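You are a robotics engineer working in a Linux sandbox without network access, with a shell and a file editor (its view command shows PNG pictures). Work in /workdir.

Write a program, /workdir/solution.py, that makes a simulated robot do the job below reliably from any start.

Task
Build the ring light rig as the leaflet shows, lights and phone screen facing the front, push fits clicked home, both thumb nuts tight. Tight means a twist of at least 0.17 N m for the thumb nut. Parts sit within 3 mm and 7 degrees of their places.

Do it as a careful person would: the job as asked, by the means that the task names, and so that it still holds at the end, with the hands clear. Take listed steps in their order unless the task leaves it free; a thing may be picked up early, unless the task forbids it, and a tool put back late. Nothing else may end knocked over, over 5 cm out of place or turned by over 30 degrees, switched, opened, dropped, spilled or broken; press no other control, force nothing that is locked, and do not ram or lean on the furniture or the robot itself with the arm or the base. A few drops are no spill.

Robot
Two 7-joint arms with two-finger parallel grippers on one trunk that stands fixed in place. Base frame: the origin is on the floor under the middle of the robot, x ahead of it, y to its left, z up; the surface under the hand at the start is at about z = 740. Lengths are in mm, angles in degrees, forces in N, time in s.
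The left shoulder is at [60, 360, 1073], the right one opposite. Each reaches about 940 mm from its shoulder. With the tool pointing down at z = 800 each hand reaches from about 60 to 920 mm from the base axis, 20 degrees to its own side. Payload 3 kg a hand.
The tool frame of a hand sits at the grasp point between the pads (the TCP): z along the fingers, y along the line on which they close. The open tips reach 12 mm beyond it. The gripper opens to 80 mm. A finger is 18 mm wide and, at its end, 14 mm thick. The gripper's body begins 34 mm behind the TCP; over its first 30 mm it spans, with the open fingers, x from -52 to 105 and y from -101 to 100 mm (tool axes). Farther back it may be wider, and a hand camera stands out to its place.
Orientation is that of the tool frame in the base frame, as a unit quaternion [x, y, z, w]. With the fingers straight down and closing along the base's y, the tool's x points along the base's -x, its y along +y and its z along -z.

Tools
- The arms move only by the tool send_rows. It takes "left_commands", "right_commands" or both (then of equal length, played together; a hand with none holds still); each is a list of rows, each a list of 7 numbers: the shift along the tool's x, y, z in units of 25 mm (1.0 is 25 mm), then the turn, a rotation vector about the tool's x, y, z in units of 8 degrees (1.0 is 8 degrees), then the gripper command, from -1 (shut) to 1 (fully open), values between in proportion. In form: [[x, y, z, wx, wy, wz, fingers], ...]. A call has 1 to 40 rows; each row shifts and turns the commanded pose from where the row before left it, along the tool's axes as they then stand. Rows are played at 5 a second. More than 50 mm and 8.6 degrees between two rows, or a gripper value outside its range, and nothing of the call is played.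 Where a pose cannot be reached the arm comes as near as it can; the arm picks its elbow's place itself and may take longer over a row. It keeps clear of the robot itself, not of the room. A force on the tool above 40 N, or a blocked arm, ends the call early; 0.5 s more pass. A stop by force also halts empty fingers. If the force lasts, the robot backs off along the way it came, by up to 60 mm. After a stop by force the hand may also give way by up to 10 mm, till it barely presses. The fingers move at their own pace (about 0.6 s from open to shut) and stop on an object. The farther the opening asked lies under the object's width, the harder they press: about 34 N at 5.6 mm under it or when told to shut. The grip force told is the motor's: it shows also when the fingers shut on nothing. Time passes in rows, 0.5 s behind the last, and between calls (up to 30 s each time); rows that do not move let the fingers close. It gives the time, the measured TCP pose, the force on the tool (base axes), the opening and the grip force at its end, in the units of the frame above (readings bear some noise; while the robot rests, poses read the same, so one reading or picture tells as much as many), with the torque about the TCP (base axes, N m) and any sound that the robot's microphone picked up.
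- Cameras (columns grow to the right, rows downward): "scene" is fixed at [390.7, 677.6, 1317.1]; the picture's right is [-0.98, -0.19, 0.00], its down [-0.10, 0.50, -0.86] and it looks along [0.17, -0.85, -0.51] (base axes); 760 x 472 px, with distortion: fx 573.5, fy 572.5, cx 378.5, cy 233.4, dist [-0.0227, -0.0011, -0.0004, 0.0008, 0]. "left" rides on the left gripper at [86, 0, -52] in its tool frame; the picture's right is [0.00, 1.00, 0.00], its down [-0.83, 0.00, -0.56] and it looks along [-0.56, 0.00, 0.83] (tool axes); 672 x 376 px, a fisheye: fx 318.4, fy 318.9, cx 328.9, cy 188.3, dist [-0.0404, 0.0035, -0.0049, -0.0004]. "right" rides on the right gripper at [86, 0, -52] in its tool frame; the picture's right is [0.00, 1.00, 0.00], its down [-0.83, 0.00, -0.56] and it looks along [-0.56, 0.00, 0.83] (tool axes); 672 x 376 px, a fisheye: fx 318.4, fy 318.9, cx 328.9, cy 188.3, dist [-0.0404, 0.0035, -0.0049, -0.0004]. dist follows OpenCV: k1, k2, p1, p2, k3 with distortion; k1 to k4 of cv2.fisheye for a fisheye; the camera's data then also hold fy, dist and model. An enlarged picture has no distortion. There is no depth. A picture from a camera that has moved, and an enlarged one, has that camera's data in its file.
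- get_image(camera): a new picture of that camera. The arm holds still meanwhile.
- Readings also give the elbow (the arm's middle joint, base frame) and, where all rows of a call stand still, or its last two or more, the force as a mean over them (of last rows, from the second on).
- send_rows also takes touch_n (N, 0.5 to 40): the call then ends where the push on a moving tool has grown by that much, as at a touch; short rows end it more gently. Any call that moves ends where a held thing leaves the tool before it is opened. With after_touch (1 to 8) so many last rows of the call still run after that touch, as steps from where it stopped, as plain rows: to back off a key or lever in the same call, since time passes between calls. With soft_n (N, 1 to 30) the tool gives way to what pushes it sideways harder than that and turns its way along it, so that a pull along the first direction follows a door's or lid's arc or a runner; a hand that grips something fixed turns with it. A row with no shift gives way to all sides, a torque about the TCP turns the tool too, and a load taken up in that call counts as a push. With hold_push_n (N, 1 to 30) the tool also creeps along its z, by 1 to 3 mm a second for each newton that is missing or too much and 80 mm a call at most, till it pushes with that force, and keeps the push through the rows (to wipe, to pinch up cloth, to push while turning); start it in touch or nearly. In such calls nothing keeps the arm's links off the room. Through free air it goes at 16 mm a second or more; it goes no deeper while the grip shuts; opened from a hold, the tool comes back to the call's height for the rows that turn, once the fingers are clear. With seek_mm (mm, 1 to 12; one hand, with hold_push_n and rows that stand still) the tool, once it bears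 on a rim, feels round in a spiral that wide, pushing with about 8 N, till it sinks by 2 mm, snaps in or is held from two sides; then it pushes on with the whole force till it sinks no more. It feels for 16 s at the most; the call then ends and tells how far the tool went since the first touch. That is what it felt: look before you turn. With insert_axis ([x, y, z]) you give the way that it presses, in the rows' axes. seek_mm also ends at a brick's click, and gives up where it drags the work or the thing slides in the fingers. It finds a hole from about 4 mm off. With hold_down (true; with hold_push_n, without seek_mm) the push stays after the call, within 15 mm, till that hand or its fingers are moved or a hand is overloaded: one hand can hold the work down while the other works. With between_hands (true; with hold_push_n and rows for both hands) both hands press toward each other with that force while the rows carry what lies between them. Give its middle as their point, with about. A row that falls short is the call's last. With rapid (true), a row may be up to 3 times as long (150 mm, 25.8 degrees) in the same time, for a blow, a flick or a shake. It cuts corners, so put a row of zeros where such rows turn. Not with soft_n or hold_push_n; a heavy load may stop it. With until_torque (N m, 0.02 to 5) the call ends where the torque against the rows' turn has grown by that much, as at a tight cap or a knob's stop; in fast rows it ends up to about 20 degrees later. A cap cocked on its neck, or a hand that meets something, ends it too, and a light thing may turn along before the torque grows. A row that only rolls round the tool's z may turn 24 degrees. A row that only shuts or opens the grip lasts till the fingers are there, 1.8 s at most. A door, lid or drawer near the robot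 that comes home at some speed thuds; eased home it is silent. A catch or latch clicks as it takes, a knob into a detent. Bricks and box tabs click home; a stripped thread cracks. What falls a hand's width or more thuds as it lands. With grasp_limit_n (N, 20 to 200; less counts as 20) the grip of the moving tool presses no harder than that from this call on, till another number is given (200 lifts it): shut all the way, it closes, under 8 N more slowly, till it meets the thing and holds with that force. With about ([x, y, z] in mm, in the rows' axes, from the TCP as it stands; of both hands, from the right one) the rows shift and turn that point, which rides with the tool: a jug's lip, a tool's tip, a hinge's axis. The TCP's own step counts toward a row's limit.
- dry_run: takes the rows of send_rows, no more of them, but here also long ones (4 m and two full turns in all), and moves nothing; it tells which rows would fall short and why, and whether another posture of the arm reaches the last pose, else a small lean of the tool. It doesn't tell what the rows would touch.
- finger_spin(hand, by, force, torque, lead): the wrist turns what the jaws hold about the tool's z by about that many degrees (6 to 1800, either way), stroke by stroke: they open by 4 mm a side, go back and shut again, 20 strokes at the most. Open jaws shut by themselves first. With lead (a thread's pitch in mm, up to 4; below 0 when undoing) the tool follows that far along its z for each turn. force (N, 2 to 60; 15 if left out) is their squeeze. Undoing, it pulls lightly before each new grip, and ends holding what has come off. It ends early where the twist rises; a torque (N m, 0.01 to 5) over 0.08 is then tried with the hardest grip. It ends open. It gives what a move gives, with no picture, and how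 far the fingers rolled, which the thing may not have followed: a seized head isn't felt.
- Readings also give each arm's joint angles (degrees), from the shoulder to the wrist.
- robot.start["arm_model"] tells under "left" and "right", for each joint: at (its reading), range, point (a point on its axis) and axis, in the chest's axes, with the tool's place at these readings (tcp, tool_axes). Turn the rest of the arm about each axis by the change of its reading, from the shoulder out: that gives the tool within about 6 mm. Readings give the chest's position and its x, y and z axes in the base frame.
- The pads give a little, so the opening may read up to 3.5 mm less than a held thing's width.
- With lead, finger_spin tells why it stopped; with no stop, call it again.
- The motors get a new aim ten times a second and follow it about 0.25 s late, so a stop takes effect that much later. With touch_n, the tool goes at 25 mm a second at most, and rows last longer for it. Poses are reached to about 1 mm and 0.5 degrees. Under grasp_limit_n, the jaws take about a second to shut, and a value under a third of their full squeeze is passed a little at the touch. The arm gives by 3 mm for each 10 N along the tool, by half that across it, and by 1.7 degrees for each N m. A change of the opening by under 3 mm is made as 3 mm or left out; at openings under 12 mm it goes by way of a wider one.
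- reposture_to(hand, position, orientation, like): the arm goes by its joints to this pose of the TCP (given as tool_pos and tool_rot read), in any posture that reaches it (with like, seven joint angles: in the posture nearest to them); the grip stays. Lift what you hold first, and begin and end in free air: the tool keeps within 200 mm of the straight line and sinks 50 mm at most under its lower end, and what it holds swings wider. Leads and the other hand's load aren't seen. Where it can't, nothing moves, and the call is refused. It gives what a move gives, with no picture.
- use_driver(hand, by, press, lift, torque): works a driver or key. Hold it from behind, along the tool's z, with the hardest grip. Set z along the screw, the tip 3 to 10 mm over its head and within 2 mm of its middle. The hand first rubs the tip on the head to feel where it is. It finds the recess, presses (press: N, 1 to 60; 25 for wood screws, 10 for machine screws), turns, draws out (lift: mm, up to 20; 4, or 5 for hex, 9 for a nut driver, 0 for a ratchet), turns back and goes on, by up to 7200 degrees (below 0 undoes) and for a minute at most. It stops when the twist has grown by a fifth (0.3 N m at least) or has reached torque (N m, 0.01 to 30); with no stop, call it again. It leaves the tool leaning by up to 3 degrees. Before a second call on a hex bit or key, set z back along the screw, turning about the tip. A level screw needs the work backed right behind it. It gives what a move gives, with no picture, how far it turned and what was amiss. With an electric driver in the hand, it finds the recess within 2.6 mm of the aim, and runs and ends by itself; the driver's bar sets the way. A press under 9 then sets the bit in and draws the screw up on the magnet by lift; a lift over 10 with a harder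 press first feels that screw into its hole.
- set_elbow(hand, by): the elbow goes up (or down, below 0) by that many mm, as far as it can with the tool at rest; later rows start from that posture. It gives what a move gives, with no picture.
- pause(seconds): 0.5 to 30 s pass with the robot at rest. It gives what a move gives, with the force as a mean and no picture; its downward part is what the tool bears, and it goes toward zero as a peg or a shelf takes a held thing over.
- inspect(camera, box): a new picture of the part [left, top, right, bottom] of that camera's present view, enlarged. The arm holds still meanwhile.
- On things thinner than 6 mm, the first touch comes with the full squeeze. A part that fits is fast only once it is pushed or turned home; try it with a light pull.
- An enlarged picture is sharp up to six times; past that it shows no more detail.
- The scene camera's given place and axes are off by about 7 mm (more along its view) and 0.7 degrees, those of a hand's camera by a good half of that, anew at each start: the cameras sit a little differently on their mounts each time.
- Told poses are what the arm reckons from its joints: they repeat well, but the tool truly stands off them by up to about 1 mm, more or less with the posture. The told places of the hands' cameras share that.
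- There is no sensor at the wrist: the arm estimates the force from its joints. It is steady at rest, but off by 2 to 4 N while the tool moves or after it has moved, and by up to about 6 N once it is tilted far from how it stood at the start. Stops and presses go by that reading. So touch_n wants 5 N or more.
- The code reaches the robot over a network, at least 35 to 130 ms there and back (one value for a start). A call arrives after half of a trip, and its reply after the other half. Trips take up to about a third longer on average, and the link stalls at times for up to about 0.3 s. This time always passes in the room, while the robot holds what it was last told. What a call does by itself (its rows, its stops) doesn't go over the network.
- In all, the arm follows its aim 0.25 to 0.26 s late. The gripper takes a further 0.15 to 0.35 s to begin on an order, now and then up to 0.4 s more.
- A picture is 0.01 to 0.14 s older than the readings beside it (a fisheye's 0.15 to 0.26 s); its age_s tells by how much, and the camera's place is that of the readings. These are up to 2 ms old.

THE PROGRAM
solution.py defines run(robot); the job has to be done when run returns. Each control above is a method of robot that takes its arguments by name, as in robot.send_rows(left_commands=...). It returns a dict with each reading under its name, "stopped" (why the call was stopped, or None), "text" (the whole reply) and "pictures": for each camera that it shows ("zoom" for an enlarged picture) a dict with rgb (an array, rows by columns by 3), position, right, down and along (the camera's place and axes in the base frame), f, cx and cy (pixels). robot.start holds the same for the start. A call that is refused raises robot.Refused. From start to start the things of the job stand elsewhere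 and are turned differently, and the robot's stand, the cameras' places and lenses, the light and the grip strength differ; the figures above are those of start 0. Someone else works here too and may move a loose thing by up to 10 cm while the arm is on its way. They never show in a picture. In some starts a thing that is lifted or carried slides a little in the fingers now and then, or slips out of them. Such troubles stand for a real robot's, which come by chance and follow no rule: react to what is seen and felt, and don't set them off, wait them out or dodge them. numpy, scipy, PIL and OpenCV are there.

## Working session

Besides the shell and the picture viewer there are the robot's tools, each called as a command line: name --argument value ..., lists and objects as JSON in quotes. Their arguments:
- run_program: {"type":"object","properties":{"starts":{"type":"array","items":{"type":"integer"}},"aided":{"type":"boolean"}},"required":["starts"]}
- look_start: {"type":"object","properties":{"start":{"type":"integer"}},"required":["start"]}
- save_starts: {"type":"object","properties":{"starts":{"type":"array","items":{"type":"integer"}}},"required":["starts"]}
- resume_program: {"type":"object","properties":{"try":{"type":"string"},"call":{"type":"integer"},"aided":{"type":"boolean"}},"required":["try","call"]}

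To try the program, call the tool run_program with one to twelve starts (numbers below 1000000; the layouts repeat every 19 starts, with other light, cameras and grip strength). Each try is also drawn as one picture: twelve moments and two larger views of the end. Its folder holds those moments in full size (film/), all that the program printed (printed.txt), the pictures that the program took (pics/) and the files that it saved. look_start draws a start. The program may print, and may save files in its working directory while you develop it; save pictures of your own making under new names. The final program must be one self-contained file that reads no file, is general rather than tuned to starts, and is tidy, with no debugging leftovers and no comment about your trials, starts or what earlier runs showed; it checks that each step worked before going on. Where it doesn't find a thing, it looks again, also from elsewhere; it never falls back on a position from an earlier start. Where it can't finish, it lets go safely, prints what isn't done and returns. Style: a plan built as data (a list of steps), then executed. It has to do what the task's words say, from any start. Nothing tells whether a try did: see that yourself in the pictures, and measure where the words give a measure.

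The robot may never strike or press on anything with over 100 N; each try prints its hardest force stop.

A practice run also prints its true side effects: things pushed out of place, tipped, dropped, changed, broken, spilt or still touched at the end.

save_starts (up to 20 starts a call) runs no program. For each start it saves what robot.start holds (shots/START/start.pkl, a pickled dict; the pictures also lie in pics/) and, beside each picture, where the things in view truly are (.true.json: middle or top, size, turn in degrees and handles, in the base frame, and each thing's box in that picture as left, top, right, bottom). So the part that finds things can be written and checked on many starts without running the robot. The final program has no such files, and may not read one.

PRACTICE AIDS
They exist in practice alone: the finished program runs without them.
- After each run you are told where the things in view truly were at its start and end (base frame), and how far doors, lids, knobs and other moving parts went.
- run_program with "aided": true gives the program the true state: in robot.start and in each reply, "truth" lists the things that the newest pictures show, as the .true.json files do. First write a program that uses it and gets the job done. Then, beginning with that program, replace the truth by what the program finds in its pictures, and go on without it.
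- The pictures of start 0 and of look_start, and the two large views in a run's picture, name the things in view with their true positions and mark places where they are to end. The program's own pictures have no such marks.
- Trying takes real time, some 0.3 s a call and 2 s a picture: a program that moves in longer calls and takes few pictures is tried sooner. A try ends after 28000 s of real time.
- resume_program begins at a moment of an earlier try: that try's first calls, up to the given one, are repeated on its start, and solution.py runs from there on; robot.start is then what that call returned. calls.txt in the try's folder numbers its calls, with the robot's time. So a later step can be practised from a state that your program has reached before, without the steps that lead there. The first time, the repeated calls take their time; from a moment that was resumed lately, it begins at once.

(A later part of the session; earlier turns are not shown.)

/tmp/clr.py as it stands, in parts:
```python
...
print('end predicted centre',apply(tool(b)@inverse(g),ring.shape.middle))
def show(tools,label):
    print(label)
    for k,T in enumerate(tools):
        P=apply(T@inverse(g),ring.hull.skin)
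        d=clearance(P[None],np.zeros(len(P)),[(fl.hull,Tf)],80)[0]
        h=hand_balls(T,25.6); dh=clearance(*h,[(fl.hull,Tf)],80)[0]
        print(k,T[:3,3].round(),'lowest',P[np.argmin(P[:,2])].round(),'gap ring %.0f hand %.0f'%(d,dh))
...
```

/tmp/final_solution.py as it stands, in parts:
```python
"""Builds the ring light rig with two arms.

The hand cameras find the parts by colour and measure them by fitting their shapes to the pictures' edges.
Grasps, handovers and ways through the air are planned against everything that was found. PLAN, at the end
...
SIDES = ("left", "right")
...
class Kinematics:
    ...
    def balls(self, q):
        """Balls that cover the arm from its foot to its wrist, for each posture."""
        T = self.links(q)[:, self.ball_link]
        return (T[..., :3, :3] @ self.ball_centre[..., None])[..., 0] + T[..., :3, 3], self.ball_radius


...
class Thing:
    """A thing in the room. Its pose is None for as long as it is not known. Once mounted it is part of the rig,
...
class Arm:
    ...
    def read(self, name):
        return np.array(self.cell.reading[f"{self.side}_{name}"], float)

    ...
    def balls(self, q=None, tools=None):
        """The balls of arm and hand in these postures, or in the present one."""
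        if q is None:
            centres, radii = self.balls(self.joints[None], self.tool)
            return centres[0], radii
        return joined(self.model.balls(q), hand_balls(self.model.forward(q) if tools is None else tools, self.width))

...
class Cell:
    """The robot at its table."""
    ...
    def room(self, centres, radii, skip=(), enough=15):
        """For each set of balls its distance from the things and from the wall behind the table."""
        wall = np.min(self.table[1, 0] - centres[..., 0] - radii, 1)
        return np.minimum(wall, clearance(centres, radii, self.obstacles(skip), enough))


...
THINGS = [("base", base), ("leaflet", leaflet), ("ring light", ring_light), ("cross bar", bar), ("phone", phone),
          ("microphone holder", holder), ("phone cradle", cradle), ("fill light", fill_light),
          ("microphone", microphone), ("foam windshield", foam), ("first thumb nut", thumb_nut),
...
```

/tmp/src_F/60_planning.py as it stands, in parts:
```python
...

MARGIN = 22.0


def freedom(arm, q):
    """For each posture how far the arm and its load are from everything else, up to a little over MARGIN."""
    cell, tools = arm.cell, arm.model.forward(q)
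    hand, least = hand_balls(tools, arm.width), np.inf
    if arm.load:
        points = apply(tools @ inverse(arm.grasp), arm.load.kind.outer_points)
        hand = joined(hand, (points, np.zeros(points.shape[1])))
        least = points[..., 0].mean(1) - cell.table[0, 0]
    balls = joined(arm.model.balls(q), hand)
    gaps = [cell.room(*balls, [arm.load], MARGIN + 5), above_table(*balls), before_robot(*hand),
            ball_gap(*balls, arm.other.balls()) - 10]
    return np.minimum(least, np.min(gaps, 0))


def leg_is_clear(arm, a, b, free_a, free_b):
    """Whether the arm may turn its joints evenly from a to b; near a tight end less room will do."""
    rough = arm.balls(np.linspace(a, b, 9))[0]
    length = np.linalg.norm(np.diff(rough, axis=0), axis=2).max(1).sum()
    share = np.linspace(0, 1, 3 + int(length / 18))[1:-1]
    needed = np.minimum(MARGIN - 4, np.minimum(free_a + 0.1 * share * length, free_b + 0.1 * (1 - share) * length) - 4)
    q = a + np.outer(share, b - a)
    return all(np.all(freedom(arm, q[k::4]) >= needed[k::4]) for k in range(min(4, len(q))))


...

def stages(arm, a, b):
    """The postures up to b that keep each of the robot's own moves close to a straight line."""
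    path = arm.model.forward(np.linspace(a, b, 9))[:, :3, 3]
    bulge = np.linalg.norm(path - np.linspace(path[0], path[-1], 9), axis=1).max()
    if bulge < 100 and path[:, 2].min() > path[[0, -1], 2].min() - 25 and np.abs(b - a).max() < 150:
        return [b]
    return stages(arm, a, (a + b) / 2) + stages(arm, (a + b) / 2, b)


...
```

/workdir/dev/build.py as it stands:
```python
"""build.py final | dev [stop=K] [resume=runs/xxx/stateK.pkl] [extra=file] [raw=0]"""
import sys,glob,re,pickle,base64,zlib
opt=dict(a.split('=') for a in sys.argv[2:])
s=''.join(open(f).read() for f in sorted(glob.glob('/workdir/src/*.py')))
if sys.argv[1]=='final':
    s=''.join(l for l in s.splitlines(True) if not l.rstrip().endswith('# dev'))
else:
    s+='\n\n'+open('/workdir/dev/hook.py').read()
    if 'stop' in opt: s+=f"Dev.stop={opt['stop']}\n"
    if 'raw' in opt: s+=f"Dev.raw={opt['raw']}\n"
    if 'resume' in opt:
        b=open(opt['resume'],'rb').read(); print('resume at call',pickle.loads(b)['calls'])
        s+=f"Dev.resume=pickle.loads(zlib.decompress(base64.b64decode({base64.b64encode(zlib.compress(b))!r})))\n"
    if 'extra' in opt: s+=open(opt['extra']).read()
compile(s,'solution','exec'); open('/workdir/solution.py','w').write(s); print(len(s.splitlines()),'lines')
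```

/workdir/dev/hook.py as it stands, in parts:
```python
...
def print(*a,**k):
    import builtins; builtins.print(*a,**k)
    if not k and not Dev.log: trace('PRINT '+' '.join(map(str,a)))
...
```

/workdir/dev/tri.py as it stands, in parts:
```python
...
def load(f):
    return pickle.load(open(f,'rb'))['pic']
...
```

```bash
cd /workdir && nproc && ls states | tr '\n' ' ' && (export OMP_NUM_THREADS=1 OPENBLAS_NUM_THREADS=1; for n in 0 2 5 6; do python3 dev/mock.py $n > /tmp/mock_old_$n.txt 2>&1 & done; wait); for n in 0 2 5 6; do grep -o -E "FAILED.*|\| calls.*" /tmp/mock_old_$n.txt; done
python3 - <<'E'
p='/workdir/src/60_planning.py'; s=open(p).read()
def rep(a,b):
    global s
    assert s.count(a)==1,a
    s=s.replace(a,b)
rep('''MARGIN = 22.0


def freedom(arm, q):
    """For each posture how far the arm and its load are from everything else, up to a little over MARGIN."""
''','''MARGIN = 22.0
STRAY = 0.1  # the share of a move's length that is allowed for the robot's straying from the even path


def freedom(arm, q, enough=MARGIN + 5):
    """For each posture how far the arm and its load are from everything else, but no more than enough."""
''')
rep("cell.room(*balls, [arm.load], MARGIN + 5)","cell.room(*balls, [arm.load], enough)")
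rep('''def leg_is_clear(arm, a, b, free_a, free_b):
    """Whether the arm may turn its joints evenly from a to b; near a tight end less room will do."""
    rough = arm.balls(np.linspace(a, b, 9))[0]
    length = np.linalg.norm(np.diff(rough, axis=0), axis=2).max(1).sum()
''','''def leg_length(arm, a, b):
    """How far the fastest parts of the arm go while it turns its joints evenly from a to b."""
    return np.linalg.norm(np.diff(arm.balls(np.linspace(a, b, 9))[0], axis=0), axis=2).max(1).sum()


def leg_is_clear(arm, a, b, free_a, free_b):
    """Whether the arm may turn its joints evenly from a to b; near a tight end less room will do."""
    length = leg_length(arm, a, b)
''')
rep('''def stages(arm, a, b):
    """The postures up to b that keep each of the robot's own moves close to a straight line."""
''','''def may_stray(arm, a, b):
    """Whether there is room for the robot to stray on one move from a to b; on a short one it hardly does."""
    length = leg_length(arm, a, b)
    share = np.linspace(0, 1, 3 + int(length / 30))[1:-1]
    needed = STRAY * length * np.sin(np.pi * share)
    return length < 120 or np.all(freedom(arm, a + np.outer(share, b - a), needed.max()) >= needed)


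def stages(arm, a, b):
    """The postures up to b that keep each of the robot's own moves close to a straight line, and short wherever
    room is scarce."""
''')
rep('''    if bulge < 100 and path[:, 2].min() > path[[0, -1], 2].min() - 25 and np.abs(b - a).max() < 150:
        return [b]
''','''    straight = bulge < 100 and path[:, 2].min() > path[[0, -1], 2].min() - 25 and np.abs(b - a).max() < 150
    if straight and may_stray(arm, a, b):
        return [b]
''')
open(p,'w').write(s)
E
(export OMP_NUM_THREADS=1 OPENBLAS_NUM_THREADS=1; for n in 0 2 5 6; do python3 dev/mock.py $n > /tmp/mock_new_$n.txt 2>&1 & done; wait); for n in 0 2 5 6; do grep -o -E "FAILED.*|\| calls.*|Error.*" /tmp/mock_new_$n.txt; done
```

```text
2
0.pkl 1.pkl 10.pkl 11.pkl 12.pkl 13.pkl 14.pkl 15.pkl 16.pkl 2.pkl 3.pkl 4.pkl 5.pkl 6.pkl 7.pkl 8.pkl 9.pkl | calls 286 repostures 96 clock 712 cpu 316 base [ 660. -200. -120.]
| calls 277 repostures 87 clock 684 cpu 331 base [ 675. -240.  -60.]
| calls 277 repostures 87 clock 684 cpu 402 base [ 705.  -95. -105.]
| calls 278 repostures 96 clock 698 cpu 306 base [ 575. -175. -120.]
Still running in the background as job /tmp/bash_jobs.1000/0266beabbdc5 (pid 16315).
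```

```bash
cd /workdir && tail -5 /tmp/bash_jobs.1000/0266beabbdc5/stdout; cat > /tmp/st.py <<'E'
exec(open('/tmp/clr.py').read().split("def show")[0].replace("print(","(lambda *a:0)("))
cell=Cell(type('R',(),{'start':dict(a,pictures={h:dict(pickle.load(open('/workdir/states/0.pkl','rb'))['start']['pictures'][h],rgb=np.zeros((376,672,3),np.uint8)) for h in SIDES})})(),{'fill light':Thing('fill light',fl),'ring light':Thing('ring light',ring)})
cell.unexplored=[]; cell.things['fill light'].pose=Tf; cell.things['ring light'].pose=Tr
arm=cell.arms[SIDES.index('right')]; arm.load,arm.grasp=cell.things['ring light'],g
st=stages(arm,qa,qb); print('stages at',[round(float((q-qa)[6]/(qb-qa)[6]),3) for q in st])
E
python3 /tmp/st.py; python3 dev/build.py final && python3 dev/lint.py; diff /tmp/final_solution.py solution.py; cat /tmp/judge.py
```

```text
| calls 310 repostures 120 clock 784 cpu 312 base [ 660. -200. -120.]
| calls 302 repostures 112 clock 759 cpu 330 base [ 675. -240.  -60.]
| calls 302 repostures 112 clock 759 cpu 392 base [ 705.  -95. -105.]
| calls 322 repostures 140 clock 830 cpu 302 base [ 575. -175. -120.]
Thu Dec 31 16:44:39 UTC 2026
stages at [0.25, 0.5, 1.0]
2523 lines
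unused top ['run']
twice []
UNDEFINED in look_from {'trouble'}
unused in pick {'cost'}
UNDEFINED in pick {'trouble'}
unused in make_room {'limit'}
UNDEFINED in clear_hands {'trouble'}
UNDEFINED in attempt {'trouble'}
UNDEFINED in ask {'refusal'}
UNDEFINED in cost_at {'cell', 'wish'}
long 0 blank3 0 dev ['trace('] end 'is built.")\n'
1240a1241
> STRAY = 0.1  # the share of a move's length that is allowed for the robot's straying from the even path
1243,1244c1244,1245
< def freedom(arm, q):
<     """For each posture how far the arm and its load are from everything else, up to a little over MARGIN."""
---
> def freedom(arm, q, enough=MARGIN + 5):
>     """For each posture how far the arm and its load are from everything else, but no more than enough."""
1252c1253
<     gaps = [cell.room(*balls, [arm.load], MARGIN + 5), above_table(*balls), before_robot(*hand),
---
>     gaps = [cell.room(*balls, [arm.load], enough), above_table(*balls), before_robot(*hand),
1256a1258,1262
> def leg_length(arm, a, b):
>     """How far the fastest parts of the arm go while it turns its joints evenly from a to b."""
>     return np.linalg.norm(np.diff(arm.balls(np.linspace(a, b, 9))[0], axis=0), axis=2).max(1).sum()
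> 
> 
1259,1260c1265
<     rough = arm.balls(np.linspace(a, b, 9))[0]
<     length = np.linalg.norm(np.diff(rough, axis=0), axis=2).max(1).sum()
---
>     length = leg_length(arm, a, b)
1308a1314,1321
> def may_stray(arm, a, b):
>     """Whether there is room for the robot to stray on one move from a to b; on a short one it hardly does."""
>     length = leg_length(arm, a, b)
>     share = np.linspace(0, 1, 3 + int(length / 30))[1:-1]
>     needed = STRAY * length * np.sin(np.pi * share)
>     return length < 120 or np.all(freedom(arm, a + np.outer(share, b - a), needed.max()) >= needed)
> 
> 
1310c1323,1324
<     """The postures up to b that keep each of the robot's own moves close to a straight line."""
---
>     """The postures up to b that keep each of the robot's own moves close to a straight line, and short wherever
>     room is scarce."""
1313c1327,1328
<     if bulge < 100 and path[:, 2].min() > path[[0, -1], 2].min() - 25 and np.abs(b - a).max() < 150:
---
>     straight = bulge < 100 and path[:, 2].min() > path[[0, -1], 2].min() - 25 and np.abs(b - a).max() < 150
>     if straight and may_stray(arm, a, b):
import numpy as np
# base, bar, holder, fill, phone, column, nutA, nutB, mic, foam, ring, cradle : x y z yaw
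R={116:"660 -235 761 -120;647 -228 865 -119;717 -153 878 -119;618 -331 888 -119;622 -215 959 -118;668 -240 822 -30;634 -301 876 0;702 -179 876 0;729 -131 904 0;728 -131 936 0;668 -240 955 -119;623 -215 889 62",
120:"538 -154 761 -147;530 -142 865 -146;626 -108 878 -146;456 -220 888 -146;513 -118 959 -146;543 -163 822 -57;485 -201 876 0;601 -123 876 0;646 -94 904 0;646 -93 936 0;543 -162 955 -147;514 -119 889 34",
123:"740 -126 761 -120;728 -119 865 -120;799 -46 878 -120;696 -221 888 -120;703 -105 959 -122;749 -131 822 -120;713 -191 876 0;784 -71 876 0;811 -24 904 0;811 -24 936 0;748 -131 955 -120;703 -104 889 58",
124:"706 -184 761 -120;694 -177 865 -121;765 -104 878 -120;661 -279 888 -121;669 -162 959 -121;714 -189 822 -30;678 -250 876 0;750 -129 876 0;778 -83 904 0;777 -83 936 0;714 -189 955 -120;669 -163 889 59",
127:"669 -226 761 -120;657 -219 865 -120;727 -145 878 -119;625 -321 888 -120;632 -204 959 -122;678 -231 822 -30;643 -292 876 0;712 -170 876 0;739 -123 904 0;739 -123 936 0;678 -231 955 -120;632 -205 889 58",
128:"631 -299 761 -105;617 -296 865 -106;667 -207 878 -106;612 -403 888 -106;589 -288 959 -106;640 -302 822 -106;621 -369 876 0;659 -235 876 0;674 -183 904 0;673 -183 936 0;640 -302 955 -106;590 -288 889 74",
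129:"738 -18 761 -104;724 -15 865 -104;772 75 878 -104;723 -122 888 -104;696 -8 959 -103;748 -21 822 -104;731 -89 876 0;764 47 876 0;777 100 904 0;777 100 936 0;748 -21 955 -105;697 -9 889 77",
130:"749 -139 761 -90;735 -139 865 -90;759 -40 878 -89;759 -244 888 -90;706 -139 959 -89;759 -139 822 -90;759 -209 876 0;759 -69 876 0;758 -15 904 0;758 -15 936 0;759 -139 955 -90;707 -140 889 91",
132:"604 -155 761 -120;591 -148 865 -120;661 -73 878 -119;560 -250 888 -120;565 -134 959 -119;612 -160 822 -120;577 -220 876 0;646 -99 876 0;673 -51 904 0;673 -51 936 0;612 -160 955 -120;566 -134 889 61",
114:"689 -150 761 -104;675 -146 865 -105;725 -57 878 -105;671 -253 888 -105;647 -139 959 -105;699 -152 822 -105;680 -220 876 0;717 -85 876 0;731 -33 904 0;731 -33 936 0;698 -152 955 -105;648 -139 889 75",
117:"719 -229 761 -105;706 -226 865 -105;754 -136 878 -104;703 -333 888 -105;678 -218 959 -103;729 -232 822 -15;711 -300 876 0;747 -164 876 0;760 -112 904 0;760 -112 936 0;729 -232 955 -105;679 -219 889 77",
119:"682 -102 761 -122;670 -94 865 -122;743 -23 878 -122;634 -195 888 -122;645 -79 959 -122;691 -107 822 -122;653 -166 876 0;727 -48 876 0;756 -2 904 0;756 -2 936 0;691 -107 955 -122;646 -79 889 58"}
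names="base bar holder fill phone column nutA nutB mic foam ring cradle".split()
nom=np.array([(0,0),(0,-14),(-100.5,10),(103.75,10),(0,-42),(0,10),(70,10),(-70,10),(-126,10),(-126,10),(0,10),(0,-42)])
for s,t in R.items():
    a=np.array([[float(x) for x in p.split()] for p in t.split(';')]); y=np.radians(a[0,3]); c,n=np.cos(y),np.sin(y)
    loc=(a[:,:2]-a[0,:2])@np.array([[c,-n],[n,c]]); e=np.linalg.norm(loc-nom,axis=1)
    dy=[(a[k,3]-a[0,3]+p/2)%p-p/2 for k,p in((1,360),(2,360),(3,360),(4,360),(5,90),(10,360),(11,180))]
    print(s,'worst',names[e.argmax()],round(e.max(),1),'yaw',max(np.abs(dy)),(loc-nom)[[2,3,8]].round(1).tolist())
print('each part against its host')
H=dict(column=('base',(0,10)),bar=('column',(0,-24)),holder=('bar',(-100.5,24)),fill=('bar',(103.75,24)),nutA=('bar',(70,24)),nutB=('bar',(-70,24)),mic=('holder',(-25.5,0)),foam=('mic',(0,0)),ring=('column',(0,0)),cradle=('bar',(0,-28)),phone=('cradle',(0,0)))
allo={k:[] for k in H}
for s,t in R.items():
    a=dict(zip(names,np.array([[float(x) for x in p.split()] for p in t.split(';')])))
    d=a['nutA'][:2]-a['nutB'][:2]; ybar=np.arctan2(d[1],d[0])
    for k,(h,n) in H.items():
        y=ybar if h!='base' else np.radians(a['base'][3]); c,s_=np.cos(y),np.sin(y)
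        allo[k].append((a[k][:2]-a[h][:2])@np.array([[c,-s_],[s_,c]])-n)
for k,v in allo.items(): v=np.array(v); print(k,'mean',v.mean(0).round(1),'max',np.linalg.norm(v,axis=1).max().round(1))
```

```bash
cd /workdir && grep -n "trace(" solution.py; md5sum solution.py; cp solution.py /tmp/final_solution_G.py; rm -rf /tmp/src_G; cp -r src /tmp/src_G; ls runs | sed 's/.*start//' | sort -n | uniq | tr '\n' ' '
```

```text
82:    return unit(skew) * np.arctan2(np.linalg.norm(skew, axis=1), (np.trace(R, axis1=1, axis2=2) - 1) / 2)[:, None]
fc8441f3fb63d27511d7e163b0c74f30  solution.py
0 1 2 3 4 5 6 7 8 9 10 11 12 13 14 15 16 17 18 19 20 21 22 23 24 26 27 28 29 30 31 32 33 34 35 38 39 40 41 42 43 44 45 46 47 49 50 55 114 116 117 119 120 123 124 127 128 129 130 132 
```

run_program --starts '[191,194,197,198,201,202,207,196,192,200,204,208]'

```text
start 191: the program ran to its end; ended at 1482 s after 721 calls; force stops 0; side effects: none; picture: runs/048_start191/film.png
truly, at the start (base frame, mm): weighted base middle [706.0, -244.0, 761.0], turned 64.0 degrees; cross bar middle [702.0, -45.0, 756.0], turned 177.0 degrees; microphone holder middle [451.0, -159.0, 756.0], turned -106.0 degrees; fill light middle [499.0, 124.0, 766.0], turned -102.0 degrees; pink phone middle [676.0, -448.0, 823.0], turned -61.0 degrees; square column middle [573.0, -419.0, 802.0], turned -123.0 degrees; thumb nut middle [552.0, -213.0, 748.0], turned 33.0 degrees; thumb nut middle [555.0, -323.0, 748.0], turned -131.0 degrees; microphone middle [473.0, 12.0, 751.0], turned 21.0 degrees; foam windshield middle [769.0, 124.0, 758.0], turned -164.0 degrees; ring light middle [741.0, -602.0, 752.0], turned -90.0 degrees; phone cradle middle [515.0, -550.0, 753.0],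 turned -62.0 degrees; phone rest middle [676.0, -448.0, 755.0], turned -61.0 degrees
truly, at the end (base frame, mm): weighted base middle [730.0, -225.0, 761.0], turned -105.0 degrees; cross bar middle [716.0, -222.0, 865.0], turned -104.0 degrees; microphone holder middle [764.0, -132.0, 878.0], turned -104.0 degrees; fill light middle [714.0, -329.0, 888.0], turned -104.0 degrees; pink phone middle [689.0, -215.0, 959.0], turned -104.0 degrees; square column middle [740.0, -228.0, 822.0], turned -105.0 degrees; thumb nut middle [722.0, -296.0, 876.0], turned 68.0 degrees; thumb nut middle [757.0, -160.0, 876.0], turned -152.0 degrees; microphone middle [770.0, -107.0, 904.0], turned 137.0 degrees; foam windshield middle [770.0, -107.0, 936.0], turned 112.0 degrees; ring light middle [740.0, -228.0, 955.0], turned -105.0 degrees; phone cradle middle [689.0, -215.0, 889.0], turned 76.0 degrees
second thumb nut: the second thumb nut slipped out of the fingers
the fingers shut to 35 mm and did not find the foam windshield
The rig is built.

start 194: the program ran to its end; ended at 1127 s after 501 calls; force stops 0; side effects: none; picture: runs/048_start194/film.png
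truly, at the start (base frame, mm): weighted base middle [790.0, -125.0, 761.0], turned -53.0 degrees; cross bar middle [862.0, 161.0, 756.0], turned 66.0 degrees; microphone holder middle [686.0, 77.0, 756.0], turned -5.0 degrees; fill light middle [646.0, 215.0, 766.0], turned -107.0 degrees; pink phone middle [892.0, -324.0, 823.0], turned -77.0 degrees; square column middle [726.0, -287.0, 802.0], turned -80.0 degrees; thumb nut middle [577.0, -108.0, 748.0], turned -80.0 degrees; thumb nut middle [627.0, -257.0, 748.0], turned 15.0 degrees; microphone middle [568.0, 155.0, 751.0], turned 36.0 degrees; foam windshield middle [582.0, 48.0, 758.0], turned -155.0 degrees; ring light middle [837.0, -510.0, 752.0], turned -80.0 degrees; phone cradle middle [563.0, -478.0, 753.0], turned -108.0 degrees; phone rest middle [892.0, -324.0, 755.0], turned -77.0 degrees
truly, at the end (base frame, mm): weighted base middle [712.0, -81.0, 761.0], turned -105.0 degrees; cross bar middle [698.0, -77.0, 866.0], turned -106.0 degrees; microphone holder middle [748.0, 12.0, 884.0], turned -106.0 degrees; fill light middle [696.0, -187.0, 894.0], turned -107.0 degrees; pink phone middle [892.0, -324.0, 823.0], turned -77.0 degrees; square column middle [722.0, -83.0, 822.0], turned -106.0 degrees; thumb nut middle [577.0, -108.0, 748.0], turned -80.0 degrees; thumb nut middle [627.0, -257.0, 748.0], turned 15.0 degrees; microphone middle [568.0, 155.0, 751.0], turned 36.0 degrees; foam windshield middle [582.0, 48.0, 758.0], turned -155.0 degrees; ring light middle [837.0, -510.0, 752.0], turned -80.0 degrees; phone cradle middle [563.0, -478.0, 753.0], turned -108.0 degrees
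fill light: the fill light does not go all the way down
fill light: the fill light is no longer where it was
fill light: not found: fill light
fill light: not found: fill light
fill light: not found: fill light
fill light: not found: fill light
fill light: not found: fill light
fill light: no hand can get at the fill light
Not done: fill light, first thumb nut, second thumb nut, microphone, foam windshield, ring light, phone cradle, phone, hands clear

start 197: the program ran to its end; ended at 1485 s after 703 calls; force stops 0; side effects: none; picture: runs/048_start197/film.png
truly, at the start (base frame, mm): weighted base middle [675.0, -222.0, 761.0], turned -12.0 degrees; cross bar middle [739.0, 40.0, 756.0], turned -99.0 degrees; microphone holder middle [575.0, 59.0, 756.0], turned -6.0 degrees; fill light middle [413.0, 58.0, 766.0], turned -88.0 degrees; pink phone middle [662.0, -425.0, 823.0], turned -127.0 degrees; square column middle [481.0, -305.0, 802.0], turned -107.0 degrees; thumb nut middle [426.0, -212.0, 748.0], turned -75.0 degrees; thumb nut middle [435.0, -377.0, 748.0], turned 138.0 degrees; microphone middle [506.0, -135.0, 751.0], turned 171.0 degrees; foam windshield middle [479.0, -30.0, 758.0], turned 32.0 degrees; ring light middle [627.0, -604.0, 752.0], turned -106.0 degrees; phone cradle middle [382.0, -465.0, 753.0], turned 82.0 degrees; phone rest middle [662.0, -425.0, 755.0], turned -127.0 degrees
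truly, at the end (base frame, mm): weighted base middle [633.0, -75.0, 761.0], turned -90.0 degrees; cross bar middle [619.0, -75.0, 865.0], turned -90.0 degrees; microphone holder middle [642.0, 24.0, 878.0], turned -89.0 degrees; fill light middle [644.0, -179.0, 888.0], turned -90.0 degrees; pink phone middle [591.0, -76.0, 959.0], turned -89.0 degrees; square column middle [643.0, -75.0, 822.0], turned -90.0 degrees; thumb nut middle [642.0, -5.0, 876.0], turned -41.0 degrees; thumb nut middle [644.0, -145.0, 876.0], turned 159.0 degrees; microphone middle [641.0, 49.0, 904.0], turned 56.0 degrees; foam windshield middle [641.0, 49.0, 936.0], turned 24.0 degrees; ring light middle [643.0, -75.0, 955.0], turned -89.0 degrees; phone cradle middle [591.0, -75.0, 889.0], turned 91.0 degrees
The rig is built.

start 198: the program ran to its end; ended at 1455 s after 684 calls; force stops 0; side effects: none; picture: runs/048_start198/film.png
truly, at the start (base frame, mm): weighted base middle [736.0, -107.0, 761.0], turned 4.0 degrees; cross bar middle [740.0, 171.0, 756.0], turned -91.0 degrees; microphone holder middle [564.0, -215.0, 756.0], turned -110.0 degrees; fill light middle [479.0, 213.0, 766.0], turned -49.0 degrees; pink phone middle [698.0, -334.0, 823.0], turned -112.0 degrees; square column middle [444.0, -226.0, 802.0], turned -52.0 degrees; thumb nut middle [524.0, -113.0, 748.0], turned -35.0 degrees; thumb nut middle [460.0, -107.0, 748.0], turned -73.0 degrees; microphone middle [527.0, 120.0, 751.0], turned -43.0 degrees; foam windshield middle [522.0, -8.0, 758.0], turned 142.0 degrees; ring light middle [696.0, -502.0, 752.0], turned -95.0 degrees; phone cradle middle [522.0, -315.0, 753.0], turned 172.0 degrees; phone rest middle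 [698.0, -334.0, 755.0], turned -112.0 degrees; leaflet middle [987.0, -191.0, 873.0], turned -90.0 degrees
truly, at the end (base frame, mm): weighted base middle [759.0, -95.0, 761.0], turned -91.0 degrees; cross bar middle [745.0, -94.0, 865.0], turned -91.0 degrees; microphone holder middle [771.0, 4.0, 878.0], turned -91.0 degrees; fill light middle [766.0, -199.0, 888.0], turned -92.0 degrees; pink phone middle [716.0, -93.0, 959.0], turned -92.0 degrees; square column middle [769.0, -95.0, 822.0], turned -1.0 degrees; thumb nut middle [771.0, -25.0, 876.0], turned 9.0 degrees; thumb nut middle [767.0, -165.0, 876.0], turned -142.0 degrees; microphone middle [771.0, 29.0, 904.0], turned -150.0 degrees; foam windshield middle [771.0, 29.0, 936.0], turned -144.0 degrees; ring light middle [769.0, -95.0, 955.0], turned -91.0 degrees; phone cradle middle [717.0, -94.0, 889.0], turned 87.0 degrees
the fingers shut to 0 mm and did not find the microphone holder
The rig is built.

start 201: the program ran to its end; ended at 1523 s after 732 calls; force stops 0; side effects: none; picture: runs/048_start201/film.png
truly, at the start (base frame, mm): weighted base middle [819.0, -212.0, 761.0], turned 114.0 degrees; cross bar middle [722.0, 3.0, 756.0], turned -178.0 degrees; microphone holder middle [652.0, -240.0, 756.0], turned -17.0 degrees; fill light middle [501.0, 36.0, 766.0], turned 64.0 degrees; pink phone middle [800.0, -438.0, 823.0], turned -80.0 degrees; square column middle [487.0, -337.0, 802.0], turned -98.0 degrees; thumb nut middle [524.0, -135.0, 748.0], turned -36.0 degrees; thumb nut middle [498.0, -225.0, 748.0], turned 169.0 degrees; microphone middle [640.0, -135.0, 751.0], turned -116.0 degrees; foam windshield middle [509.0, -77.0, 758.0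], turned -165.0 degrees; ring light middle [723.0, -611.0, 752.0], turned -83.0 degrees; phone cradle middle [631.0, -446.0, 753.0], turned 141.0 degrees; phone rest middle [800.0, -438.0, 755.0], turned -80.0 degrees
truly, at the end (base frame, mm): weighted base middle [810.0, -228.0, 761.0], turned -90.0 degrees; cross bar middle [796.0, -227.0, 865.0], turned -91.0 degrees; microphone holder middle [822.0, -128.0, 878.0], turned -90.0 degrees; fill light middle [819.0, -332.0, 888.0], turned -91.0 degrees; pink phone middle [767.0, -226.0, 959.0], turned -90.0 degrees; square column middle [820.0, -228.0, 822.0], turned -90.0 degrees; thumb nut middle [819.0, -298.0, 876.0], turned -101.0 degrees; thumb nut middle [821.0, -158.0, 876.0], turned -173.0 degrees; microphone middle [821.0, -103.0, 904.0], turned 150.0 degrees; foam windshield middle [821.0, -103.0, 936.0], turned -145.0 degrees; ring light middle [820.0, -228.0, 955.0], turned -92.0 degrees; phone cradle middle [768.0, -227.0, 889.0], turned 90.0 degrees
microphone holder: the microphone holder sits askew
microphone holder: the microphone holder sits askew
The rig is built.

start 202: the program ran to its end; ended at 360 s after 213 calls; force stops 0; side effects: rl nut1 is still touched; picture: runs/048_start202/film.png
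truly, at the start (base frame, mm): weighted base middle [516.0, -74.0, 761.0], turned -9.0 degrees; cross bar middle [630.0, 204.0, 756.0], turned 83.0 degrees; microphone holder middle [546.0, -215.0, 756.0], turned -1.0 degrees; fill light middle [338.0, 144.0, 766.0], turned -90.0 degrees; pink phone middle [662.0, -272.0, 823.0], turned -53.0 degrees; square column middle [428.0, -262.0, 802.0], turned -63.0 degrees; thumb nut middle [383.0, -18.0, 748.0], turned 11.0 degrees; thumb nut middle [366.0, -229.0, 748.0], turned 27.0 degrees; microphone middle [492.0, 82.0, 751.0], turned -20.0 degrees; foam windshield middle [520.0, 230.0, 758.0], turned -62.0 degrees; ring light middle [582.0, -489.0, 752.0], turned -90.0 degrees; phone cradle middle [431.0, -340.0, 753.0], turned 30.0 degrees; phone rest middle [662.0, -272.0, 755.0], turned -53.0 degrees; leaflet middle [854.0, -83.0, 873.0], turned -89.0 degrees
truly, at the end (base frame, mm): weighted base middle [484.0, -66.0, 761.0], turned -120.0 degrees; cross bar middle [472.0, -59.0, 866.0], turned -120.0 degrees; microphone holder middle [543.0, 13.0, 884.0], turned -120.0 degrees; fill light middle [441.0, -161.0, 883.0], turned -121.0 degrees; pink phone middle [662.0, -272.0, 823.0], turned -53.0 degrees; square column middle [493.0, -71.0, 822.0], turned -120.0 degrees; thumb nut middle [383.0, -18.0, 748.0], turned 11.0 degrees; thumb nut middle [366.0, -229.0, 788.0], turned 27.0 degrees; microphone middle [492.0, 82.0, 751.0], turned -20.0 degrees; ring light middle [582.0, -489.0, 752.0], turned -90.0 degrees; phone cradle middle [431.0, -340.0, 753.0], turned 30.0 degrees; phone rest middle [662.0, -272.0, 755.0], turned -53.0 degrees
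first thumb nut: the left arm finds no clear way
first thumb nut: the left arm finds no clear way
first thumb nut: the left arm finds no clear way
first thumb nut: the left arm finds no clear way
first thumb nut: the left arm finds no clear way
first thumb nut: the left arm finds no clear way
first thumb nut: the left arm finds no clear way
first thumb nut: the left arm finds no clear way
the left arm finds no clear way
Not done: first thumb nut, second thumb nut, microphone, foam windshield, ring light, phone cradle, phone, hands clear

start 207: the program ran to its end; ended at 1461 s after 688 calls; force stops 0; side effects: none; picture: runs/048_start207/film.png
truly, at the start (base frame, mm): weighted base middle [545.0, -118.0, 761.0], turned 86.0 degrees; cross bar middle [704.0, 265.0, 756.0], turned 146.0 degrees; microphone holder middle [452.0, 57.0, 756.0], turned 133.0 degrees; fill light middle [425.0, 263.0, 766.0], turned -94.0 degrees; pink phone middle [724.0, -281.0, 823.0], turned -108.0 degrees; square column middle [543.0, -254.0, 802.0], turned -102.0 degrees; thumb nut middle [406.0, -71.0, 748.0], turned -32.0 degrees; thumb nut middle [401.0, -134.0, 748.0], turned -11.0 degrees; microphone middle [735.0, -140.0, 751.0], turned -170.0 degrees; foam windshield middle [739.0, -14.0, 758.0], turned 132.0 degrees; ring light middle [664.0, -460.0, 752.0], turned -89.0 degrees; phone cradle middle [438.0, -299.0, 753.0], turned 25.0 degrees; phone rest middle [724.0, -281.0, 755.0], turned -108.0 degrees; leaflet middle [918.0, -149.0, 873.0], turned -95.0 degrees
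truly, at the end (base frame, mm): weighted base middle [553.0, -84.0, 761.0], turned -119.0 degrees; cross bar middle [541.0, -77.0, 865.0], turned -119.0 degrees; microphone holder middle [611.0, -3.0, 878.0], turned -119.0 degrees; fill light middle [510.0, -180.0, 888.0], turned -119.0 degrees; pink phone middle [516.0, -63.0, 959.0], turned -119.0 degrees; square column middle [562.0, -89.0, 822.0], turned -119.0 degrees; thumb nut middle [528.0, -150.0, 876.0], turned -6.0 degrees; thumb nut middle [596.0, -28.0, 876.0], turned 39.0 degrees; microphone middle [623.0, 19.0, 904.0], turned -63.0 degrees; foam windshield middle [622.0, 19.0, 936.0], turned 119.0 degrees; ring light middle [562.0, -89.0, 955.0], turned -120.0 degrees; phone cradle middle [516.0, -64.0, 889.0], turned 61.0 degrees
the fingers shut to 0 mm and did not find the second thumb nut
The rig is built.

start 196: the program ran to its end; ended at 1509 s after 703 calls; force stops 0; side effects: none; picture: runs/048_start196/film.png
truly, at the start (base frame, mm): weighted base middle [511.0, -158.0, 761.0], turned 79.0 degrees; cross bar middle [690.0, 64.0, 756.0], turned 89.0 degrees; microphone holder middle [463.0, 141.0, 756.0], turned 7.0 degrees; fill light middle [363.0, 167.0, 766.0], turned -99.0 degrees; pink phone middle [592.0, -354.0, 823.0], turned -95.0 degrees; square column middle [492.0, -310.0, 802.0], turned -69.0 degrees; thumb nut middle [346.0, -192.0, 748.0], turned 120.0 degrees; thumb nut middle [346.0, -266.0, 748.0], turned 35.0 degrees; microphone middle [361.0, -59.0, 751.0], turned -145.0 degrees; foam windshield middle [556.0, 23.0, 758.0], turned 168.0 degrees; ring light middle [567.0, -500.0, 752.0], turned -90.0 degrees; phone cradle middle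 [396.0, -432.0, 753.0], turned 122.0 degrees; phone rest middle [592.0, -354.0, 755.0], turned -95.0 degrees; leaflet middle [896.0, -152.0, 873.0], turned -90.0 degrees
truly, at the end (base frame, mm): weighted base middle [591.0, -180.0, 761.0], turned -120.0 degrees; cross bar middle [578.0, -173.0, 865.0], turned -120.0 degrees; microphone holder middle [648.0, -99.0, 878.0], turned -119.0 degrees; fill light middle [548.0, -276.0, 888.0], turned -120.0 degrees; pink phone middle [553.0, -159.0, 959.0], turned -120.0 degrees; square column middle [599.0, -185.0, 822.0], turned -30.0 degrees; thumb nut middle [565.0, -246.0, 876.0], turned 140.0 degrees; thumb nut middle [634.0, -124.0, 876.0], turned 70.0 degrees; microphone middle [660.0, -77.0, 904.0], turned -60.0 degrees; foam windshield middle [659.0, -76.0, 936.0], turned -57.0 degrees; ring light middle [599.0, -185.0, 955.0], turned -120.0 degrees; phone cradle middle [554.0, -159.0, 889.0], turned 60.0 degrees; phone rest middle [591.0, -354.0, 755.0], turned -95.0 degrees
The rig is built.

start 192: the program ran to its end; ended at 1482 s after 711 calls; force stops 0; side effects: none; picture: runs/048_start192/film.png
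truly, at the start (base frame, mm): weighted base middle [674.0, -246.0, 761.0], turned 179.0 degrees; cross bar middle [687.0, 94.0, 756.0], turned 106.0 degrees; microphone holder middle [564.0, -358.0, 756.0], turned -7.0 degrees; fill light middle [516.0, 88.0, 766.0], turned -154.0 degrees; pink phone middle [718.0, -420.0, 823.0], turned -66.0 degrees; square column middle [478.0, -417.0, 802.0], turned -86.0 degrees; thumb nut middle [539.0, -226.0, 748.0], turned -50.0 degrees; thumb nut middle [428.0, -228.0, 748.0], turned -82.0 degrees; microphone middle [733.0, -116.0, 751.0], turned -47.0 degrees; foam windshield middle [558.0, -114.0, 758.0], turned 12.0 degrees; ring light middle [603.0, -592.0, 752.0], turned -88.0 degrees; phone cradle middle [425.0, -525.0, 753.0], turned 1.0 degrees; phone rest middle [718.0, -420.0, 755.0], turned -66.0 degrees
truly, at the end (base frame, mm): weighted base middle [671.0, -246.0, 761.0], turned -120.0 degrees; cross bar middle [659.0, -239.0, 865.0], turned -120.0 degrees; microphone holder middle [729.0, -165.0, 878.0], turned -119.0 degrees; fill light middle [628.0, -341.0, 888.0], turned -120.0 degrees; pink phone middle [634.0, -225.0, 959.0], turned -122.0 degrees; square column middle [680.0, -251.0, 822.0], turned -30.0 degrees; thumb nut middle [644.0, -311.0, 876.0], turned -48.0 degrees; thumb nut middle [714.0, -190.0, 876.0], turned -93.0 degrees; microphone middle [741.0, -143.0, 904.0], turned 138.0 degrees; foam windshield middle [741.0, -143.0, 936.0], turned 147.0 degrees; ring light middle [680.0, -251.0, 955.0], turned -120.0 degrees; phone cradle middle [634.0, -225.0, 889.0], turned 58.0 degrees
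The rig is built.

start 200: the program ran to its end; ended at 1486 s after 720 calls; force stops 0; side effects: none; picture: runs/048_start200/film.png
truly, at the start (base frame, mm): weighted base middle [677.0, -278.0, 761.0], turned -90.0 degrees; cross bar middle [799.0, 16.0, 756.0], turned -81.0 degrees; microphone holder middle [620.0, -94.0, 756.0], turned 50.0 degrees; fill light middle [534.0, 22.0, 766.0], turned -65.0 degrees; pink phone middle [717.0, -441.0, 823.0], turned -82.0 degrees; square column middle [535.0, -501.0, 802.0], turned -105.0 degrees; thumb nut middle [560.0, -278.0, 748.0], turned 145.0 degrees; thumb nut middle [509.0, -351.0, 748.0], turned -68.0 degrees; microphone middle [827.0, -316.0, 751.0], turned 87.0 degrees; foam windshield middle [584.0, 131.0, 758.0], turned -138.0 degrees; ring light middle [653.0, -662.0, 752.0], turned -71.0 degrees; phone cradle middle [625.0, -439.0, 753.0], turned 99.0 degrees; phone rest middle [717.0, -441.0, 755.0], turned -82.0 degrees
truly, at the end (base frame, mm): weighted base middle [700.0, -194.0, 761.0], turned -120.0 degrees; cross bar middle [688.0, -187.0, 865.0], turned -120.0 degrees; microphone holder middle [758.0, -113.0, 878.0], turned -120.0 degrees; fill light middle [657.0, -290.0, 888.0], turned -119.0 degrees; pink phone middle [662.0, -173.0, 959.0], turned -120.0 degrees; square column middle [708.0, -199.0, 822.0], turned -30.0 degrees; thumb nut middle [674.0, -260.0, 876.0], turned 173.0 degrees; thumb nut middle [743.0, -138.0, 876.0], turned -81.0 degrees; microphone middle [770.0, -91.0, 904.0], turned 113.0 degrees; foam windshield middle [770.0, -91.0, 936.0], turned 154.0 degrees; ring light middle [708.0, -199.0, 955.0], turned -120.0 degrees; phone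 cradle middle [663.0, -173.0, 889.0], turned 60.0 degrees
The rig is built.

start 204: the program ran to its end; ended at 1454 s after 705 calls; force stops 0; side effects: none; picture: runs/048_start204/film.png
truly, at the start (base frame, mm): weighted base middle [554.0, -403.0, 761.0], turned -91.0 degrees; cross bar middle [672.0, -41.0, 756.0], turned 81.0 degrees; microphone holder middle [455.0, -48.0, 756.0], turned 61.0 degrees; fill light middle [466.0, 52.0, 766.0], turned -153.0 degrees; pink phone middle [755.0, -318.0, 823.0], turned -117.0 degrees; square column middle [445.0, -467.0, 802.0], turned -115.0 degrees; thumb nut middle [405.0, -202.0, 748.0], turned 34.0 degrees; thumb nut middle [415.0, -295.0, 748.0], turned 59.0 degrees; microphone middle [366.0, -11.0, 751.0], turned -129.0 degrees; foam windshield middle [522.0, -215.0, 758.0], turned 171.0 degrees; ring light middle [690.0, -596.0, 752.0], turned -88.0 degrees; phone cradle middle [436.0, -572.0, 753.0], turned -98.0 degrees; phone rest middle [755.0, -318.0, 755.0], turned -117.0 degrees; leaflet middle [942.0, -265.0, 873.0], turned -91.0 degrees
truly, at the end (base frame, mm): weighted base middle [631.0, -288.0, 761.0], turned -105.0 degrees; cross bar middle [617.0, -285.0, 865.0], turned -104.0 degrees; microphone holder middle [664.0, -195.0, 878.0], turned -103.0 degrees; fill light middle [615.0, -392.0, 888.0], turned -104.0 degrees; pink phone middle [589.0, -278.0, 959.0], turned -104.0 degrees; square column middle [640.0, -291.0, 822.0], turned -104.0 degrees; thumb nut middle [657.0, -223.0, 876.0], turned -5.0 degrees; thumb nut middle [623.0, -359.0, 876.0], turned 96.0 degrees; microphone middle [670.0, -170.0, 904.0], turned -44.0 degrees; foam windshield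 middle [670.0, -170.0, 936.0], turned 73.0 degrees; ring light middle [640.0, -291.0, 955.0], turned -104.0 degrees; phone cradle middle [589.0, -278.0, 889.0], turned 76.0 degrees
The rig is built.

start 208: the program ran to its end; ended at 1484 s after 723 calls; force stops 0; side effects: none; picture: runs/048_start208/film.png
truly, at the start (base frame, mm): weighted base middle [550.0, -153.0, 761.0], turned -164.0 degrees; cross bar middle [621.0, 131.0, 756.0], turned -90.0 degrees; microphone holder middle [487.0, 98.0, 756.0], turned -140.0 degrees; fill light middle [354.0, 147.0, 766.0], turned -108.0 degrees; pink phone middle [497.0, -328.0, 823.0], turned -67.0 degrees; square column middle [383.0, -195.0, 802.0], turned -111.0 degrees; thumb nut middle [507.0, 19.0, 748.0], turned 149.0 degrees; thumb nut middle [412.0, -249.0, 748.0], turned -169.0 degrees; microphone middle [812.0, 132.0, 751.0], turned -114.0 degrees; foam windshield middle [537.0, 333.0, 758.0], turned 131.0 degrees; ring light middle [580.0, -496.0, 752.0], turned -81.0 degrees; phone cradle middle [376.0, -495.0, 753.0], turned 55.0 degrees; leaflet middle [848.0, -237.0, 873.0], turned -104.0 degrees; phone rest middle [497.0, -328.0, 755.0], turned -67.0 degrees
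truly, at the end (base frame, mm): weighted base middle [575.0, -136.0, 761.0], turned -120.0 degrees; cross bar middle [563.0, -129.0, 865.0], turned -120.0 degrees; microphone holder middle [633.0, -55.0, 878.0], turned -120.0 degrees; fill light middle [532.0, -231.0, 888.0], turned -120.0 degrees; pink phone middle [538.0, -114.0, 959.0], turned -118.0 degrees; square column middle [584.0, -141.0, 822.0], turned -120.0 degrees; thumb nut middle [549.0, -201.0, 876.0], turned -160.0 degrees; thumb nut middle [619.0, -80.0, 876.0], turned -159.0 degrees; microphone middle [645.0, -33.0, 904.0], turned 60.0 degrees; foam windshield middle [645.0, -33.0, 936.0], turned 146.0 degrees; ring light middle [584.0, -141.0, 955.0], turned -120.0 degrees; phone cradle middle [539.0, -115.0, 889.0], turned 62.0 degrees; phone rest middle [497.0, -328.0, 755.0], turned -67.0 degrees
fill light: the fill light sits askew
The rig is built.
```

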